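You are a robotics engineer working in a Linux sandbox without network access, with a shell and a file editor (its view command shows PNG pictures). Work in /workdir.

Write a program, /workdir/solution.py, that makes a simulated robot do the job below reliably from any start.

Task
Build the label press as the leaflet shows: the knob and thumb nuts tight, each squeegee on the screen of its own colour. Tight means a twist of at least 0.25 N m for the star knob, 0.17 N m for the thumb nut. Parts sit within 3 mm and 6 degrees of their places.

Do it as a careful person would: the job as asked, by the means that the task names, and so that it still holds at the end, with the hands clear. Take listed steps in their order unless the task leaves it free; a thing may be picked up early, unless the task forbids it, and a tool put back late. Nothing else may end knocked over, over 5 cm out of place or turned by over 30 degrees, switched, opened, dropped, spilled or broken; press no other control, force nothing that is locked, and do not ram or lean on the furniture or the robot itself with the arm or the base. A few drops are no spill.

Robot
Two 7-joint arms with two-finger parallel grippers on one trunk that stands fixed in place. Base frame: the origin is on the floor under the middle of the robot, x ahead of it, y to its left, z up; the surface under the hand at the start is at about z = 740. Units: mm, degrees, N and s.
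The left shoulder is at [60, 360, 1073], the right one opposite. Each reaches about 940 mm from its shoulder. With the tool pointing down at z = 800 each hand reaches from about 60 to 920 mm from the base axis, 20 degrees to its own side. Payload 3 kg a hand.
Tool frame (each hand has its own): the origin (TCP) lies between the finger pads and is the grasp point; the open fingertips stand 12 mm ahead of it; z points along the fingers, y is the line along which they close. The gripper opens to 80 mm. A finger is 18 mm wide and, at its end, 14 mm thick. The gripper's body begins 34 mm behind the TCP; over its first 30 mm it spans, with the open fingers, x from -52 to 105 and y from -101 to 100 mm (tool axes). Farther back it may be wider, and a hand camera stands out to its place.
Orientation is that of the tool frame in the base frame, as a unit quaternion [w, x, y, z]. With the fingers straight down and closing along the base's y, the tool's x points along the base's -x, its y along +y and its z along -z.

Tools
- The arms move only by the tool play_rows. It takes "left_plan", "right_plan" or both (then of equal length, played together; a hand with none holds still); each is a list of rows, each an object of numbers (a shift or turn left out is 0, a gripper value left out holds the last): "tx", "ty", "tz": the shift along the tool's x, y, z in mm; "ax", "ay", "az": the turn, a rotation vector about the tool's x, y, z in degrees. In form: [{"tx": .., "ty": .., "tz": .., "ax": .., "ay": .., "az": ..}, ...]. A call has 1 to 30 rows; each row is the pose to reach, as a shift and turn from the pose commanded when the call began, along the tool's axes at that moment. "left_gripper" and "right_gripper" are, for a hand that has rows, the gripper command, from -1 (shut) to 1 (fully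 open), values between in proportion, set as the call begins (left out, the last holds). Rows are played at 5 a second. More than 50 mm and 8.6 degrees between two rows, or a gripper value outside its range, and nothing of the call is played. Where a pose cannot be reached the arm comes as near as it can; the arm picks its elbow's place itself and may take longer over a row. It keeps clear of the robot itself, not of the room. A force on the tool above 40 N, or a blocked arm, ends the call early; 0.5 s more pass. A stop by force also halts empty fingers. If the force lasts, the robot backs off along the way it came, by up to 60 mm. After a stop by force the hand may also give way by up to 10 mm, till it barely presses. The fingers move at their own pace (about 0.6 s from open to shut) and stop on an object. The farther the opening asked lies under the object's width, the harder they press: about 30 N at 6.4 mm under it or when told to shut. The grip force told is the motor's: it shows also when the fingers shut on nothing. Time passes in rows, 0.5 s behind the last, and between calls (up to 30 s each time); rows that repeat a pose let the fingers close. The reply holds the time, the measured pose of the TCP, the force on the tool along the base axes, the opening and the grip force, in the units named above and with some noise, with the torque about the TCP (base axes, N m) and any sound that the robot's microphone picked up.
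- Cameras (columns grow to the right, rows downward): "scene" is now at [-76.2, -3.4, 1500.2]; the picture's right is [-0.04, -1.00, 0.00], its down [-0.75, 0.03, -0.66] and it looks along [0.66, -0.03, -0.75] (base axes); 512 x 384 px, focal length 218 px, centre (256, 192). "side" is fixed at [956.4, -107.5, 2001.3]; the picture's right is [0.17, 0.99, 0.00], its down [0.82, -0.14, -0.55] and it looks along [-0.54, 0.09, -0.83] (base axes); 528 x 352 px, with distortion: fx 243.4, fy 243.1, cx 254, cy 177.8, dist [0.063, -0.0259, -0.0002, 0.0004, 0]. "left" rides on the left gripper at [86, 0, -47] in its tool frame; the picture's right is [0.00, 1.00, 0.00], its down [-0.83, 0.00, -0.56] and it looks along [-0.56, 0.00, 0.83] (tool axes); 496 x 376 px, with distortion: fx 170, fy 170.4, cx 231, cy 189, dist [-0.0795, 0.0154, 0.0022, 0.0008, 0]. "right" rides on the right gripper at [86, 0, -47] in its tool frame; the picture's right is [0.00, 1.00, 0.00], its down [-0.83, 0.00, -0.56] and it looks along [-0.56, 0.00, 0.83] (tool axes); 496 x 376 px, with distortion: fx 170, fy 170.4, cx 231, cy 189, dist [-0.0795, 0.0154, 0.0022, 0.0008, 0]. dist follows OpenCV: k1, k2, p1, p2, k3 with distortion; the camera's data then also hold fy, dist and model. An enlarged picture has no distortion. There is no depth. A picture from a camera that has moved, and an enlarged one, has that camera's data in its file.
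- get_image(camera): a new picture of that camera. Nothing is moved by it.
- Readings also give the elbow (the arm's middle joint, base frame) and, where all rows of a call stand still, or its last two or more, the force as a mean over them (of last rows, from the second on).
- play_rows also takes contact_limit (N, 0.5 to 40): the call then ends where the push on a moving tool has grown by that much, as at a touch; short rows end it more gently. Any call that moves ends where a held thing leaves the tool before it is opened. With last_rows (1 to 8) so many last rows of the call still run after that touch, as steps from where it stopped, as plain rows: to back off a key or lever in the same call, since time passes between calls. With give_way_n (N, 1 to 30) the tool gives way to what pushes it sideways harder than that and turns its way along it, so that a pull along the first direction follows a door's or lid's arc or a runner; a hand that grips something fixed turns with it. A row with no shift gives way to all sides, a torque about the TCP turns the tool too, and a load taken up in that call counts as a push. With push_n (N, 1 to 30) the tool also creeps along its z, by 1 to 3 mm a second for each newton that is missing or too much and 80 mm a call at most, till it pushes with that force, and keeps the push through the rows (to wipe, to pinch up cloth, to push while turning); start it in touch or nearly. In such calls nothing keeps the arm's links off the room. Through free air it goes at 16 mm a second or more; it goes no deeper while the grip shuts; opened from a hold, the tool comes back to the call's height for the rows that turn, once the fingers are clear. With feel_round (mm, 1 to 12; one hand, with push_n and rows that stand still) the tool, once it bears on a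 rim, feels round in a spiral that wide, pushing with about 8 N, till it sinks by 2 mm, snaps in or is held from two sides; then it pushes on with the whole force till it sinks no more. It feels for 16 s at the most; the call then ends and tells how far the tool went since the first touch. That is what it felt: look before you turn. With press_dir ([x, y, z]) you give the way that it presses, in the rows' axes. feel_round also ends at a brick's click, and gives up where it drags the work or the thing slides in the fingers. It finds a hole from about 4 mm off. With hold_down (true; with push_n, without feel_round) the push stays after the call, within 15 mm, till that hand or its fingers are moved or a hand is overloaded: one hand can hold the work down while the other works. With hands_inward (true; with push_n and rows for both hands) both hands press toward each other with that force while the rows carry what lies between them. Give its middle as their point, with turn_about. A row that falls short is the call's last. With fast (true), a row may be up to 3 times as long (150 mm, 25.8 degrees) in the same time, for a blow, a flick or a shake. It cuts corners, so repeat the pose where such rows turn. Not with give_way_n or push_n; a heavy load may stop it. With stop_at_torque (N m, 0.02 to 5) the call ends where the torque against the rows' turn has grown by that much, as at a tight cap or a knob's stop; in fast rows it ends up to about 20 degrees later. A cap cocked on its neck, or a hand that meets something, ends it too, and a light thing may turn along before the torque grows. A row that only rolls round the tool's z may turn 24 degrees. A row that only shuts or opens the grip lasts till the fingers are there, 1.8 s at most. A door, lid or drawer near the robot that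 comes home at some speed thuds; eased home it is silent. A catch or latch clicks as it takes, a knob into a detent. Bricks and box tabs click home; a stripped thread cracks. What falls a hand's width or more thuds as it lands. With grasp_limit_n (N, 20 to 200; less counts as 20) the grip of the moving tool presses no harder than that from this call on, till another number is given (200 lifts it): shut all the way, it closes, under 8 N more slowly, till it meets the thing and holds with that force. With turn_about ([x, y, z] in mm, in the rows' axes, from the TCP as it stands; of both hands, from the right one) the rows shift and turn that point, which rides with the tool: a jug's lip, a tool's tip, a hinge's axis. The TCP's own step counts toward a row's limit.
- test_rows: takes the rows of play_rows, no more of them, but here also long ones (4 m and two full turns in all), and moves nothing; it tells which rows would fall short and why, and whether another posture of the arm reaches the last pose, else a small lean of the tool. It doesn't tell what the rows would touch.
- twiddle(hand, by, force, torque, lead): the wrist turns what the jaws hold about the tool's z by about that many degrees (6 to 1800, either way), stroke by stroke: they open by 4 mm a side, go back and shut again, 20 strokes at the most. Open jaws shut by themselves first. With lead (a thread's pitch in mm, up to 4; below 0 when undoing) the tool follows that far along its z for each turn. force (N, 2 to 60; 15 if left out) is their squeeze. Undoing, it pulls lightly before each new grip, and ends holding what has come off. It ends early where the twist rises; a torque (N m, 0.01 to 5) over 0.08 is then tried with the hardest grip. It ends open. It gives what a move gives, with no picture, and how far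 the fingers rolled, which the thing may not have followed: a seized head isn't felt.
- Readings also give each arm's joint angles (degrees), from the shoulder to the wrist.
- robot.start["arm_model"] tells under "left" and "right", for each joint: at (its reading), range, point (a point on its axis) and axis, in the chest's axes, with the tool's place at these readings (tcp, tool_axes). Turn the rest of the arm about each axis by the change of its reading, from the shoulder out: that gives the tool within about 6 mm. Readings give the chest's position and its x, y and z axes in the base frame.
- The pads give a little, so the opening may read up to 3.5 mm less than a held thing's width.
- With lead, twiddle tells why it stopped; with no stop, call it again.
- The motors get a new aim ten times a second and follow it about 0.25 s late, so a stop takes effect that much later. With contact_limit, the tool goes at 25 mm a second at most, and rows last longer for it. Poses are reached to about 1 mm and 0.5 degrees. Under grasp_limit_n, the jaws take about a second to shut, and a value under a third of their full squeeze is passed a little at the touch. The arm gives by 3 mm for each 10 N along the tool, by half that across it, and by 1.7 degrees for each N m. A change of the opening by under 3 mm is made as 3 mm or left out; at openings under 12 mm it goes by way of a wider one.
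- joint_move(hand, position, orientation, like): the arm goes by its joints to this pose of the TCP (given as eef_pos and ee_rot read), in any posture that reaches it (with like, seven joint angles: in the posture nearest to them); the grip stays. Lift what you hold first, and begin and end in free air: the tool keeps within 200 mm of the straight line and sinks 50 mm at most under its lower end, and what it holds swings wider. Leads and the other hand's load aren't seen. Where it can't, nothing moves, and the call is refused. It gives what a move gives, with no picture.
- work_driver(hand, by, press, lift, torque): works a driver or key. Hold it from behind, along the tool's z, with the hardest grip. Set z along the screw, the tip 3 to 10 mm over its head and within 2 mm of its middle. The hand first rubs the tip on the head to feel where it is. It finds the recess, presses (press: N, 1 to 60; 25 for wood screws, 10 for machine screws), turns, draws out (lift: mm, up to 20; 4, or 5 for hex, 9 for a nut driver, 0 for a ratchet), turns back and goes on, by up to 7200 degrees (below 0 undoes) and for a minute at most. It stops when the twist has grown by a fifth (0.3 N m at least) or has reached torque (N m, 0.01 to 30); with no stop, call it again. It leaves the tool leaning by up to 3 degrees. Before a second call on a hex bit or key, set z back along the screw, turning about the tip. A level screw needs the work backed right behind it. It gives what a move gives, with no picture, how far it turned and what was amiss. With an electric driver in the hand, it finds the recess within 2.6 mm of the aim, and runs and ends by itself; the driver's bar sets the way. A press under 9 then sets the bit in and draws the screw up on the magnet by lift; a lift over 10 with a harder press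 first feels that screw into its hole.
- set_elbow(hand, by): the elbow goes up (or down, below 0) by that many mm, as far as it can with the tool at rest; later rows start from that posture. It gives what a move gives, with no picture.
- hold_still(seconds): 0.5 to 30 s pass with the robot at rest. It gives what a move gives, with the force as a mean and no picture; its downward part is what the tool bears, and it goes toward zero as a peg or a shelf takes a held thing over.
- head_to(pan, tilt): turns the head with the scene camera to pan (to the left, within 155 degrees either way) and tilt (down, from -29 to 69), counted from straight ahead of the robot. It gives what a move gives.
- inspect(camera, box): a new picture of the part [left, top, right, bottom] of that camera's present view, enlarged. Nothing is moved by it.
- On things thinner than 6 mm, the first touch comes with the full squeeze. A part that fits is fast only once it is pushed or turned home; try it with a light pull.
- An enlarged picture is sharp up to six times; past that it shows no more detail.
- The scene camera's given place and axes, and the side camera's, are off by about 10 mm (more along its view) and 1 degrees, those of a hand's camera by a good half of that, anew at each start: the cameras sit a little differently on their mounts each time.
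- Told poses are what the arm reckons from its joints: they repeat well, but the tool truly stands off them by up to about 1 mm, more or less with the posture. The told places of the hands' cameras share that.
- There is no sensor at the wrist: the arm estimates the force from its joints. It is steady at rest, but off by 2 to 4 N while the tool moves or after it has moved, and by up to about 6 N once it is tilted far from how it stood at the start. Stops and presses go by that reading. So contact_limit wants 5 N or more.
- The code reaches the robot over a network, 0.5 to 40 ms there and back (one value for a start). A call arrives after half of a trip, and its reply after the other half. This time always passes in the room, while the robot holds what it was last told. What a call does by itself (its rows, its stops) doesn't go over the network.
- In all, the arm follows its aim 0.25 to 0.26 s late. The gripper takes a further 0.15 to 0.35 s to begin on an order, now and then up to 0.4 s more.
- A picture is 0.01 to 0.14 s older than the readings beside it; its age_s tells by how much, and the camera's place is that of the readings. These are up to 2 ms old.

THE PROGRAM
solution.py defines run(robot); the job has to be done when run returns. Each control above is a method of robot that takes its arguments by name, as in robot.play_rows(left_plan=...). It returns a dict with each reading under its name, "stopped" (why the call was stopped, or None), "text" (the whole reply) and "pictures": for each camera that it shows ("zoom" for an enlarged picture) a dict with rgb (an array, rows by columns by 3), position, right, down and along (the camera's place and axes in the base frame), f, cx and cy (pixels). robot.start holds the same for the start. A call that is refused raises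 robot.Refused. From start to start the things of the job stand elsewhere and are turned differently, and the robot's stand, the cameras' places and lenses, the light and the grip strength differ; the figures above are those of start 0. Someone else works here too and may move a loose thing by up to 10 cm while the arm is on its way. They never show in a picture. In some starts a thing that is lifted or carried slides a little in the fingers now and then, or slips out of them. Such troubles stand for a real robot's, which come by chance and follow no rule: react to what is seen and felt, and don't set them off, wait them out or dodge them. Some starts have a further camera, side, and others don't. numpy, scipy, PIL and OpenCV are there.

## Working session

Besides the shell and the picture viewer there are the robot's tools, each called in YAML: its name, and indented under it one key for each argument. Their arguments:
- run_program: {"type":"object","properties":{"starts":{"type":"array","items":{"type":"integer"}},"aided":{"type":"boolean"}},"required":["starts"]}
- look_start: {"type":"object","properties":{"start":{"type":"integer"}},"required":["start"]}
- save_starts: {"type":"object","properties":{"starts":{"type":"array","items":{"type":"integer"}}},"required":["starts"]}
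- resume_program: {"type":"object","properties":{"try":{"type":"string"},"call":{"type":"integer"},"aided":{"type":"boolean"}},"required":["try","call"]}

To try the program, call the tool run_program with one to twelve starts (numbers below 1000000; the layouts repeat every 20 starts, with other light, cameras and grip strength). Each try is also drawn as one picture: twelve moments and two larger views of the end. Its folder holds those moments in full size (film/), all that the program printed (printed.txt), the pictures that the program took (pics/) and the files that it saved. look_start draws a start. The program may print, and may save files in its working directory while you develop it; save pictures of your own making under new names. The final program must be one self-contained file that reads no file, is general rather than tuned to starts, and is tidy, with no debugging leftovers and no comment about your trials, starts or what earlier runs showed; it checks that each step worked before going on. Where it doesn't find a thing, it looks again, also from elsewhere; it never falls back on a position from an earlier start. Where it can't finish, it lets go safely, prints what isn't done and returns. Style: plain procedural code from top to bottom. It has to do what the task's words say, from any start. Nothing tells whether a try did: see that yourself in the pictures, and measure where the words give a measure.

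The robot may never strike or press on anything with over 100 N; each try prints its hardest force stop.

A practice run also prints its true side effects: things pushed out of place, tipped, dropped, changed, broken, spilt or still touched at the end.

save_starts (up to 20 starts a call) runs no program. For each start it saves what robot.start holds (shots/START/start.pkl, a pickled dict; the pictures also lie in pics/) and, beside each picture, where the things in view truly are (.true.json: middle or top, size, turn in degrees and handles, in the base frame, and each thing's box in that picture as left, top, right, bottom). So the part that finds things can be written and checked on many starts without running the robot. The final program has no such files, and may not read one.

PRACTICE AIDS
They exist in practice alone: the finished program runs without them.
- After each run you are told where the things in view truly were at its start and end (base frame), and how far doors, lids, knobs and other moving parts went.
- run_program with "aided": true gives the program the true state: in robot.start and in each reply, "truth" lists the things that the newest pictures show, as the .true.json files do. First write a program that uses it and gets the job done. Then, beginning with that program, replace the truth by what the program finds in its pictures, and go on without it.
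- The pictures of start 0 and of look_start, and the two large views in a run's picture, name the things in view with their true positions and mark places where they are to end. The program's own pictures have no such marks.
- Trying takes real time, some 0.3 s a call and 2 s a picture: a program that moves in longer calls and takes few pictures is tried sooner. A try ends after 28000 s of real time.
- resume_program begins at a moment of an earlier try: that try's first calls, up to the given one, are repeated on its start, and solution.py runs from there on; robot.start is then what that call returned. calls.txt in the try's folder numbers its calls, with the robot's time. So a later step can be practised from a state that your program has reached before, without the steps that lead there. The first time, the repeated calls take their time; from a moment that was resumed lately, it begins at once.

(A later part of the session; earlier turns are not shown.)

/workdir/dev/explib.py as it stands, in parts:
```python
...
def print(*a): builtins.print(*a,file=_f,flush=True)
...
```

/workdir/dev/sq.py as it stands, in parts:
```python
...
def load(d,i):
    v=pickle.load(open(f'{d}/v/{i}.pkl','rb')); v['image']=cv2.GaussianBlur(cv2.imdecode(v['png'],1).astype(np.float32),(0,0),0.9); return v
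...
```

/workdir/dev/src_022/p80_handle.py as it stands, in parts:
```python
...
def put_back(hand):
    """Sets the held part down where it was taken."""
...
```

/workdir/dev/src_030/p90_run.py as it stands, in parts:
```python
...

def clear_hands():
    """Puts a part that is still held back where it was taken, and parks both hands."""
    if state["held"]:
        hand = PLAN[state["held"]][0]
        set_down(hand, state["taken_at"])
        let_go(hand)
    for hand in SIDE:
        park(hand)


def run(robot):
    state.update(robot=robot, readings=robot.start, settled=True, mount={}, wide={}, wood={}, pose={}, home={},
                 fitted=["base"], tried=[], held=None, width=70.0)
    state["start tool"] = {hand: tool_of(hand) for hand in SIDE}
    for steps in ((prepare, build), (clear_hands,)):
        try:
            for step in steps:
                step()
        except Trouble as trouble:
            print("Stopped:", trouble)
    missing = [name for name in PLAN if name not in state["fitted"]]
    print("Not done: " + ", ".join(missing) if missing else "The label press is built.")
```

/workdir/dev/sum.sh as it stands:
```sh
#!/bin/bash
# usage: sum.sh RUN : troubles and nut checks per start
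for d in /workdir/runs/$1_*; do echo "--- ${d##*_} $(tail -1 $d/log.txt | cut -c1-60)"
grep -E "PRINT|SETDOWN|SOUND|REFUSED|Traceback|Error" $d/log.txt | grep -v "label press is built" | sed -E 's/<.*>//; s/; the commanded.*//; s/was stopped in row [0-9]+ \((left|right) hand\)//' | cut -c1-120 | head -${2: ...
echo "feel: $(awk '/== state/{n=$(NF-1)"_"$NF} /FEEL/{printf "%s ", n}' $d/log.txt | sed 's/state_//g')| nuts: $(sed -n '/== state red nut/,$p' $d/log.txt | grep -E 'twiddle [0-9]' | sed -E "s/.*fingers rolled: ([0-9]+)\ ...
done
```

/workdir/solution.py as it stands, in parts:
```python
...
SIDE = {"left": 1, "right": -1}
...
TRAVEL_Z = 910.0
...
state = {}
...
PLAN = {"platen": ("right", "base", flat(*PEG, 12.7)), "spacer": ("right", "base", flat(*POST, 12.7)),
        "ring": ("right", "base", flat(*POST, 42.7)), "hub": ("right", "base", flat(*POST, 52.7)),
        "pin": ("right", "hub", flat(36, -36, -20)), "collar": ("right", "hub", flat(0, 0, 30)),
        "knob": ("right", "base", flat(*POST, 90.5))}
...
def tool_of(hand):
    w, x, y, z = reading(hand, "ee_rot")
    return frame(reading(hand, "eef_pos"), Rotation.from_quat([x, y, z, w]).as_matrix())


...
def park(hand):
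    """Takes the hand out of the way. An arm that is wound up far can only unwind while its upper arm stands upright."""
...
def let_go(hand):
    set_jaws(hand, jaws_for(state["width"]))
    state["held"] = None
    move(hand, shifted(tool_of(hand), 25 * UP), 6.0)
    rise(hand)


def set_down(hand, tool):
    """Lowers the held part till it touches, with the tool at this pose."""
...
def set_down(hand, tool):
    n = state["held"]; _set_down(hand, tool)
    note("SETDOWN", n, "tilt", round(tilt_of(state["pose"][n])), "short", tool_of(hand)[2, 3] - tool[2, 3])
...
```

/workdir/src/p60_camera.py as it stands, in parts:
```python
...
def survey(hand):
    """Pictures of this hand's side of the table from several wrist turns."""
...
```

```bash
cd /workdir; dev/sum.sh 030 8; for s in 69 71 73 75; do grep TRIM runs/030_start$s/log.txt | awk '{printf "%s:%s ", substr($4,1,2), $(NF-2)}'; echo; done
```

```text
--- start69 [1131|2033] end; cpu 214.79 pics 163
feel: red_squeegee yellow_squeegee blue_squeegee | nuts: 1/2! 0/2! 21/2! 1/2!  grip 33.00
--- start71 [1145|2044] end; cpu 213.85 pics 163
feel: spacer yellow_squeegee blue_squeegee | nuts: 11/2! 11/2! 11/2! 1/2!  grip 23.80
--- start73 [1086|1959] end; cpu 198.54 pics 154
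feel: blue_screen blue_squeegee | nuts: 21/2! 21/2! 21/2! 21/2!  grip 28.80
--- start75 [1050|1876] end; cpu 180.41 pics 145
feel: black_squeegee | nuts: 17/2! 11/2! 21/2! 2/2!  grip 34.00
--- start80 [1015|1839] end; cpu 192.13 pics 146
[466|900] PRINT blue screen: the left hand : the held thing left the tool
feel: blue_squeegee | nuts: 21/2! 20/2! 17/2! 1/2!  grip 38.00
--- start84 [1268|2226] end; cpu 216.00 pics 172
[322|546] PRINT ring: the right hand : the held thing left the tool
feel: blue_screen yellow_squeegee blue_squeegee | nuts: 21/2! 40/1 1/2! 40/1 40/1 40/1 40/1 1/2! 1/2!  grip 32.00
--- start87 [1176|2045] end; cpu 218.02 pics 168
[417|673] PRINT collar: the collar is not where it was
feel: blue_squeegee | nuts: 2/2! 20/2! 1/2! 1/2!  grip 31.80
--- start90 [1031|1830] end; cpu 169.40 pics 146
[677|1280] PRINT black nut: the right hand : the held thing left the tool
feel: blue_squeegee | nuts: 0/2! 2/2! 1/2! 2/2!  grip 31.60
--- start92 [1243|2151] end; cpu 237.74 pics 184
[289|496]   SOUND ['heard: thud']
[289|496] PRINT spacer: the right hand : the held thing left the tool
[340|574] SETDOWN spacer tilt 0 short -0.46
feel: black_screen | nuts: 2/2! 0/2! 21/2! 0/2!  grip 44.00
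--- start94 [1146|2039] end; cpu 204.41 pics 156
feel: | nuts: 0/2! 40/1 0/2! 40/1 0/2! 1/2!  grip 36.90
--- start96 [1155|2068] end; cpu 248.06 pics 169
[566|1062] PRINT black screen: the black screen is not where it was
feel: black_screen blue_squeegee | nuts: 0/2! 1/2! 1/2! 1/2!  grip 37.00
--- start97 [1149|2039] end; cpu 218.14 pics 168
[243|440] PRINT platen: the platen is not where it was
feel: blue_squeegee | nuts: 2/2! 2/2! 11/2! 2/2!  grip 28.70
ba:740.70 ba:739.83 ba:740.35 ba:739.39 ba:740.43 ba:739.50 ba:740.15 ba:740.16 pl:748.55 sp:748.47 ri:748.60 hu:748.82 pi:750.69 co:748.88 kn:748.98 re:748.16 ye:748.92 bl:749.36 bl:748.65 re:748.71 ye:748.95 bl:748.67 bl:748.65 re:750.19 ye:750.55 bl:749.91 bl:750.24 
ba:739.90 ba:740.59 ba:740.07 ba:739.25 ba:740.49 ba:740.14 ba:740.13 ba:740.09 pl:748.41 sp:748.66 ri:748.99 hu:748.87 pi:750.77 co:748.92 kn:749.04 re:749.83 ye:749.01 bl:749.07 bl:749.00 re:748.64 ye:748.71 bl:748.83 bl:748.72 re:749.97 ye:750.18 bl:749.52 bl:750.36 
ba:738.90 ba:739.65 ba:739.52 ba:740.23 ba:740.23 ba:739.68 pl:748.09 sp:748.35 ri:748.85 hu:749.17 pi:750.27 co:748.80 kn:748.74 re:748.17 ye:748.69 bl:748.85 bl:748.87 re:748.42 ye:748.77 bl:748.65 bl:748.77 re:750.32 ye:750.56 bl:750.50 bl:751.29 
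ba:742.52 ba:740.80 ba:739.62 ba:740.00 pl:748.44 sp:748.73 ri:748.72 hu:748.96 pi:750.14 co:748.79 kn:748.60 re:749.64 ye:748.90 bl:748.95 bl:749.15 re:748.51 ye:748.82 bl:748.80 bl:748.28 re:749.93 ye:750.23 bl:749.76 bl:750.29 
```

```bash
cd /workdir; for s in 84 94 73; do sed -n '/== state red nut/,/== state red squeegee/p' runs/030_start$s/log.txt | grep -E "== state|twiddle|engaged|height|FEEL|PRINT" | sed -E "s/'stopped: the twist at the wrist rose to the torque asked for'/STOP/; s/twiddle 40 60 0.22//" | cut -c1-150; done
```

```text
[680|1228] == state red nut
[708|1264] engaged? red nut 6.35 [2.2 1.7 0.1]
[771|1393]  ['fingers rolled: 21.0', 'strokes: 2', STOP] [ 0.14 -0.29 19.78] 84 37.20 grip 32.00
[776|1398] height red nut sup 0.81 <0.03 -0.54 0.19 | -0.20 -1.24 -0.00>
[776|1398] == state yellow nut
[804|1434] engaged? yellow nut 5.52 [ 1.6 -1.   1.9]
[853|1545]  ['fingers rolled: 40.0', 'strokes: 1'] [ 0.45 -0.71 19.94] -110 36.60 grip 31.70
[871|1586]  ['fingers rolled: 1.0', 'strokes: 2', STOP] [ 0.05 -1.21 19.84] -71 36.30 grip 31.60
[876|1591] height yellow nut sup 0.85 <-0.34 0.15 -0.34 | 2.32 -0.24 -0.00>
[876|1591] == state black nut
[904|1625] engaged? black nut 6.15 [ 0.7 -1.5  0.8]
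[953|1731]  ['fingers rolled: 40.0', 'strokes: 1'] [ 0.3  -0.6  19.13] 70 36.60 grip 32.30
[965|1760]  ['fingers rolled: 40.0', 'strokes: 1'] [-0.   -0.4  20.13] 70 36.60 grip 31.70
[983|1794]  ['fingers rolled: 40.0', 'strokes: 1'] [-0.2  -0.4  19.73] 70 36.60 grip 32.00
[999|1826]  ['fingers rolled: 40.0', 'strokes: 1'] [-0.5  -0.3  20.23] 70 36.60 grip 32.50
[1013|1863]  ['fingers rolled: 1.0', 'strokes: 2', STOP] [ 0.2   0.1  19.73] 109 36.30 grip 31.50
[1018|1868] height black nut sup 0.74 <-0.15 -0.58 -0.08 | 0.62 0.17 -0.00>
[1018|1868] == state blue nut
[1050|1909] engaged? blue nut 6.56 [1.5 1.4 1.9]
[1115|2039]  ['fingers rolled: 1.0', 'strokes: 2', STOP] [ 0.57  0.28 20.13] -72 36.30 grip 31.50
[1120|2044] height blue nut sup 0.82 <-0.23 0.55 0.97 | 0.06 -0.52 0.00>
[1121|2048] == state red squeegee
[613|1134] == state red nut
[641|1171] engaged? red nut 5.65 [-1.2 -0.2  0.1]
[702|1299]  ['fingers rolled: 0.0', 'strokes: 2', STOP] [ 0.1  -0.53 20.26] 111 36.20 grip 36.90
[707|1304] height red nut sup 0.80 <0.06 -1.04 0.76 | 0.44 0.76 0.00>
[707|1304] == state yellow nut
[735|1340] engaged? yellow nut 5.72 [-0.5 -0.3 -1.3]
[796|1460]  ['fingers rolled: 40.0', 'strokes: 1'] [ 0.44 -0.31 20.01] -111 36.60 grip 36.90
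[814|1501]  ['fingers rolled: 0.0', 'strokes: 2', STOP] [ 1.24 -0.11 19.61] -70 36.20 grip 37.00
[819|1506] height yellow nut sup 0.86 <-0.15 0.45 0.53 | 1.19 -0.49 -0.00>
[819|1506] == state black nut
[847|1544] engaged? black nut 6.23 [-1.9 -1.  -0.7]
[894|1650]  ['fingers rolled: 40.0', 'strokes: 1'] [ 0.06 -0.06 19.74] 69 36.60 grip 36.70
[910|1689]  ['fingers rolled: 0.0', 'strokes: 2', STOP] [ 0.06 -0.16 19.64] 110 36.20 grip 37.10
[915|1694] height black nut sup 0.78 <0.17 -0.66 0.77 | 0.39 -0.40 -0.00>
[915|1694] == state blue nut
[945|1735] engaged? blue nut 5.70 [-1.1  1.9  0.4]
[998|1854]  ['fingers rolled: 1.0', 'strokes: 2', STOP] [ 0.21  0.19 20.53] -70 36.20 grip 37.00
[1003|1859] height blue nut sup 0.80 <-0.34 0.27 0.94 | -0.53 -0.47 -0.00>
[1004|1863] == state red squeegee
[588|1108] == state red nut
[620|1148] engaged? red nut 6.25 [ 0.5 -0.6  3.4]
[675|1271]  ['fingers rolled: 21.0', 'strokes: 2', STOP] [ 0.18 -0.92 20.12] 88 37.40 grip 28.80
[680|1276] height red nut sup 0.81 <0.33 -1.10 0.62 | 0.38 -0.23 -0.00>
[680|1276] == state yellow nut
[708|1316] engaged? yellow nut 6.11 [-0.1  1.3  1.5]
[775|1448]  ['fingers rolled: 21.0', 'strokes: 2', STOP] [ 0.35 -0.33 19.93] -92 37.40 grip 28.90
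[780|1454] height yellow nut sup 0.83 <-0.46 0.14 -0.08 | 1.71 -0.37 0.00>
[780|1454] == state black nut
[808|1491] engaged? black nut 6.21 [ 2.  -0.3  1.2]
[857|1610]  ['fingers rolled: 21.0', 'strokes: 2', STOP] [-0.58 -0.   20.15] 86 37.40 grip 29.20
[862|1615] height black nut sup 0.79 <0.11 -0.74 0.40 | 0.22 -0.97 -0.00>
[862|1615] == state blue nut
[890|1653] engaged? blue nut 5.75 [-1.7 -2.1  2.5]
[941|1773]  ['fingers rolled: 21.0', 'strokes: 2', STOP] [ 0.25  0.16 19.65] -91 37.40 grip 29.30
[946|1778] height blue nut sup 0.86 <-0.30 0.62 1.39 | -0.31 0.39 -0.00>
[947|1782] == state red squeegee
```

```bash
cd /workdir; dev/sum.sh 028 0 | grep -E "^---|nuts" | sed -E 's/^feel.*\| //; s/ \[.*//' | paste - - ; grep -A12 -n "^953 \|^ *953" runs/030_start84/calls.txt | head -3; ls runs/030_start84/v | wc -l; grep -n "fit nut" runs/030_start84/log.txt | cut -c1-140 | sed -n '9,14p'
```

```text
--- start61	nuts: 0/2! 11/2! 0/2! 2/2!  grip 43.90
--- start62	nuts: 40/2 40/2 2/2! 0/2! 40/1 1/2! 40/1 40/1 1/2!  grip 27.80
--- start63	nuts: 0/2! 0/2! 0/2! 1/2!  grip 32.40
--- start65	nuts: 40/2 28/2! 22/2! 22/2! 40/2 2/2!  grip 30.20
--- start66	nuts: 17/2! 17/2! 17/2! 17/2!  grip 26.70
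--- start68	nuts: 17/2! 2/2! 17/2! 17/2!  grip 24.40
--- start69	nuts: 1/2! 1/2! 2/2! 17/2!  grip 32.90
--- start71	nuts: 2/2! 2/2! 11/2! 40/2 2/2!  grip 23.70
--- start73	nuts: 21/2! 21/2! 1/2! 21/2!  grip 28.80
--- start75	nuts: 17/2! 2/2! 17/2! 15/2!  grip 33.50
--- start78	nuts: 0/2! 1/2! 22/2! 1/2!  grip 39.60
--- start79	nuts: 2/2! 17/2! 17/2! 0/2!  grip 33.00
953:953 1731.0 s twiddle
954-954 1732.7 s play_rows
955-955 1735.2 s play_rows
172
400:[688|1238]    fit nut [122, 123] sup 0.79 d <-0.14 0.03 0.67 | 0.00 0.01 -0.00> at [ 468.54 -439.54  749.68] -0.00 tilt 0
401:[688|1238]    fit nut [123] sup 0.82 d <0.05 0.12 -0.03 | 0.00 0.01 0.00> at [ 468.59 -439.42  749.64] -0.00 tilt 0
403:[695|1246]    fit nut [124] sup 0.77 d <0.28 -0.58 -0.28 | -0.00 0.03 -0.45> at [ 469.12 -439.78  749.36] -0.40 tilt 0
409:[776|1398]    fit nut [127] sup 0.81 d <0.03 -0.54 0.19 | -0.20 -1.24 -0.00> at [578.19 -61.54 810.91] -0.00 tilt 1
413:[780|1405]    fit nut [128] sup 0.75 d <0.21 -0.07 0.00 | 0.00 -0.00 -0.00> at [ 473.41 -369.44  748.99] -0.00 tilt 0
414:[784|1408]    fit nut [128, 129] sup 0.80 d <-0.05 -0.06 0.22 | 0.00 0.00 -0.00> at [ 473.36 -369.5   749.22] -0.00 tilt 0
```

View /workdir/runs/030_start84/film.png

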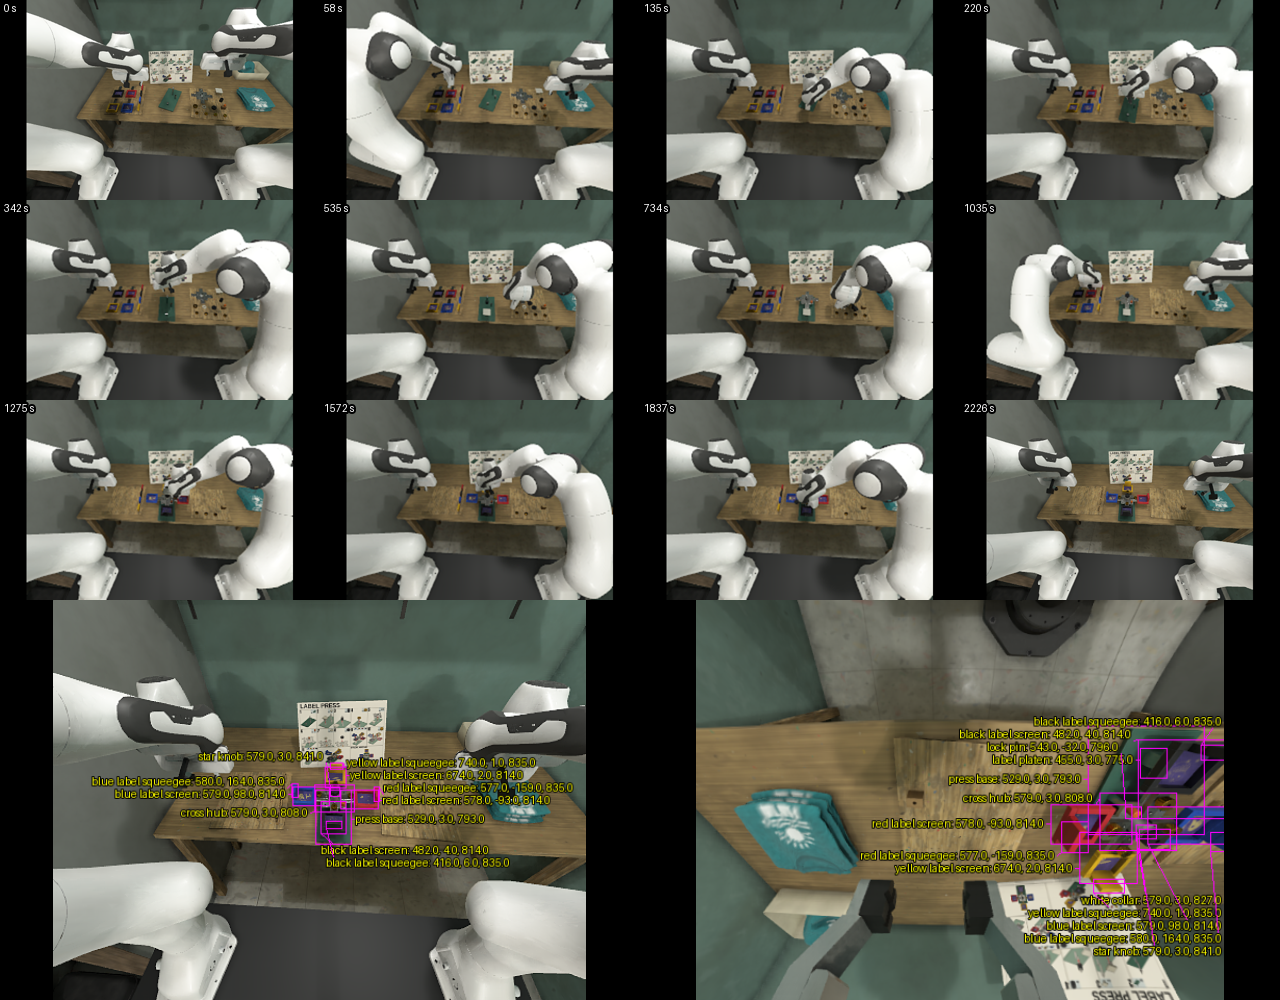

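```bash
cd /workdir; python3 - <<'E'
import pickle,glob,cv2,numpy as np
ims=[]
for f in sorted(glob.glob('runs/007_start*/survey.pkl')):
    s=pickle.load(open(f,'rb')); l=s['leaflet']
    l=l[0] if isinstance(l,list) else l
    p=l.get('pic',l); p=p.get('zoom',p) if 'rgb' not in p else p
    im=p['rgb']; print(f,im.shape); ims.append(cv2.resize(im,(512,384)))
ims=ims[:6]
cv2.imwrite('dev/m.png',cv2.cvtColor(np.vstack([np.hstack(ims[:3]),np.hstack(ims[3:6])]),cv2.COLOR_RGB2BGR))
E
```

```text
runs/007_start0/survey.pkl (384, 512, 3)
runs/007_start10/survey.pkl (384, 512, 3)
runs/007_start13/survey.pkl (384, 512, 3)
runs/007_start16/survey.pkl (384, 512, 3)
runs/007_start2/survey.pkl (384, 512, 3)
runs/007_start5/survey.pkl (384, 512, 3)
runs/007_start7/survey.pkl (384, 512, 3)
runs/007_start8/survey.pkl (384, 512, 3)
```

View /workdir/dev/m.png

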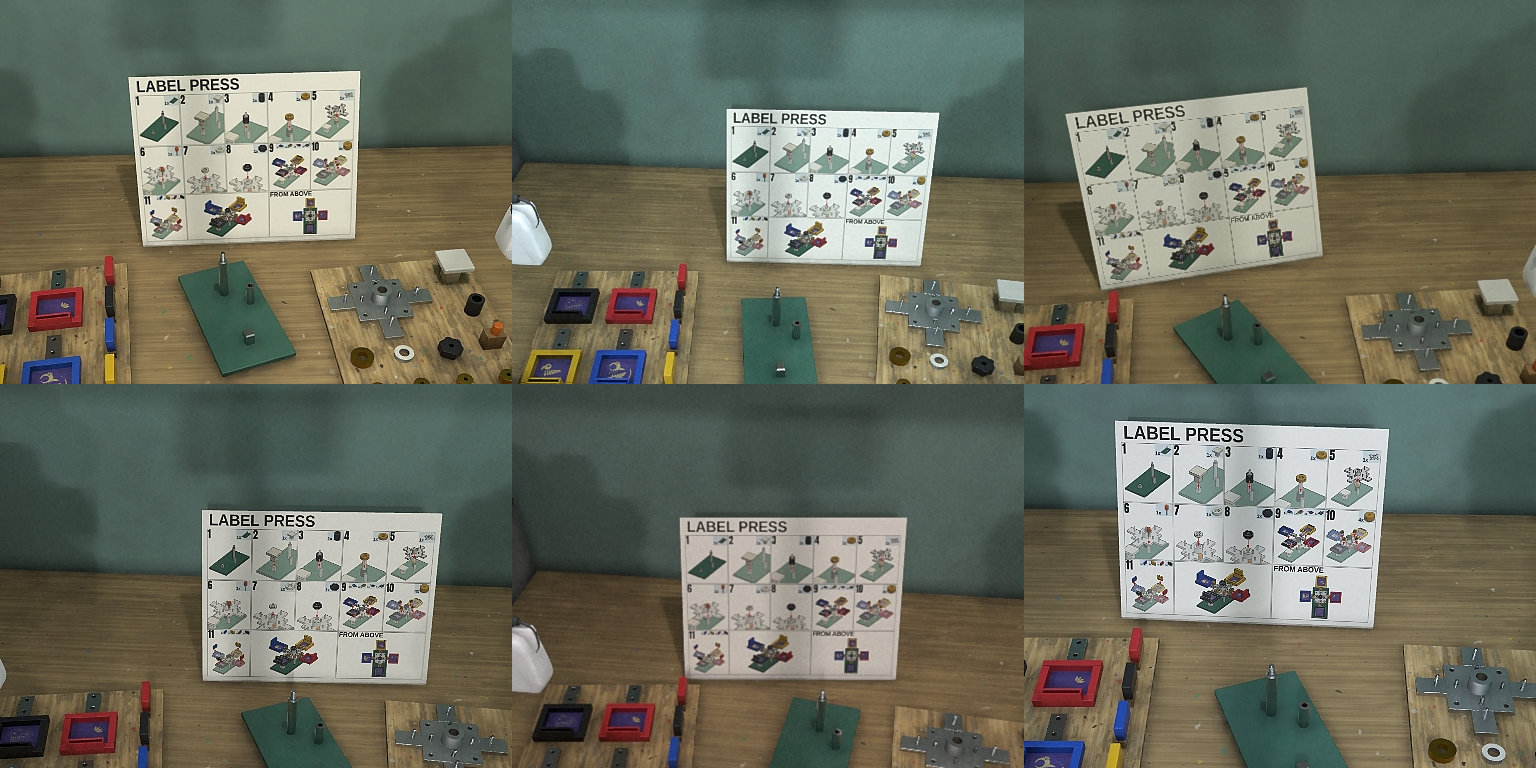

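```bash
cd /workdir; python3 - <<'E'
def sub(p,a,b):
    s=open(p).read(); assert s.count(a)==1,(p,a); open(p,'w').write(s.replace(a,b))
sub('src/p90_run.py','''def clear_hands():
    """Puts a part that is still held back where it was taken, and parks both hands."""
    if state["held"]:
        hand = PLAN[state["held"]][0]
        set_down(hand, state["taken_at"])
        let_go(hand)
    for hand in SIDE:
        park(hand)
''','''def put_back():
    """Puts a part that is still held back where it was taken."""
    if state["held"]:
        set_down(PLAN[state["held"]][0], state["taken_at"])


def clear_hands():
    """Opens a hand that is still down at the work, and parks both."""
    for hand in SIDE:
        if tool_of(hand)[2, 3] < TRAVEL_Z - 10:
            let_go(hand)
        park(hand)
''')
sub('src/p90_run.py','''    for steps in ((prepare, build), (clear_hands,)):
        try:
            for step in steps:
                step()
        except Trouble as trouble:
''','''    for steps in ((prepare, build), (put_back,), (clear_hands,)):
        try:
            for step in steps:
                step()
        except (Trouble, ValueError, IndexError, cv2.error) as trouble:
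''')
E
cat src/p*.py > solution.py; python3 -m py_compile solution.py && wc -l solution.py; grep -nE "open\(|pickle|truth|#.*(start|run|trial)" solution.py | cut -c1-140; cp solution.py dev/solution_031.py
```

```text
1445 solution.py
140:# The turns from which to start a fit, where a part's outline hardly tells its turn.
172:# How far above its seat a part may stop once it is on its pins or at the start of its thread.
```

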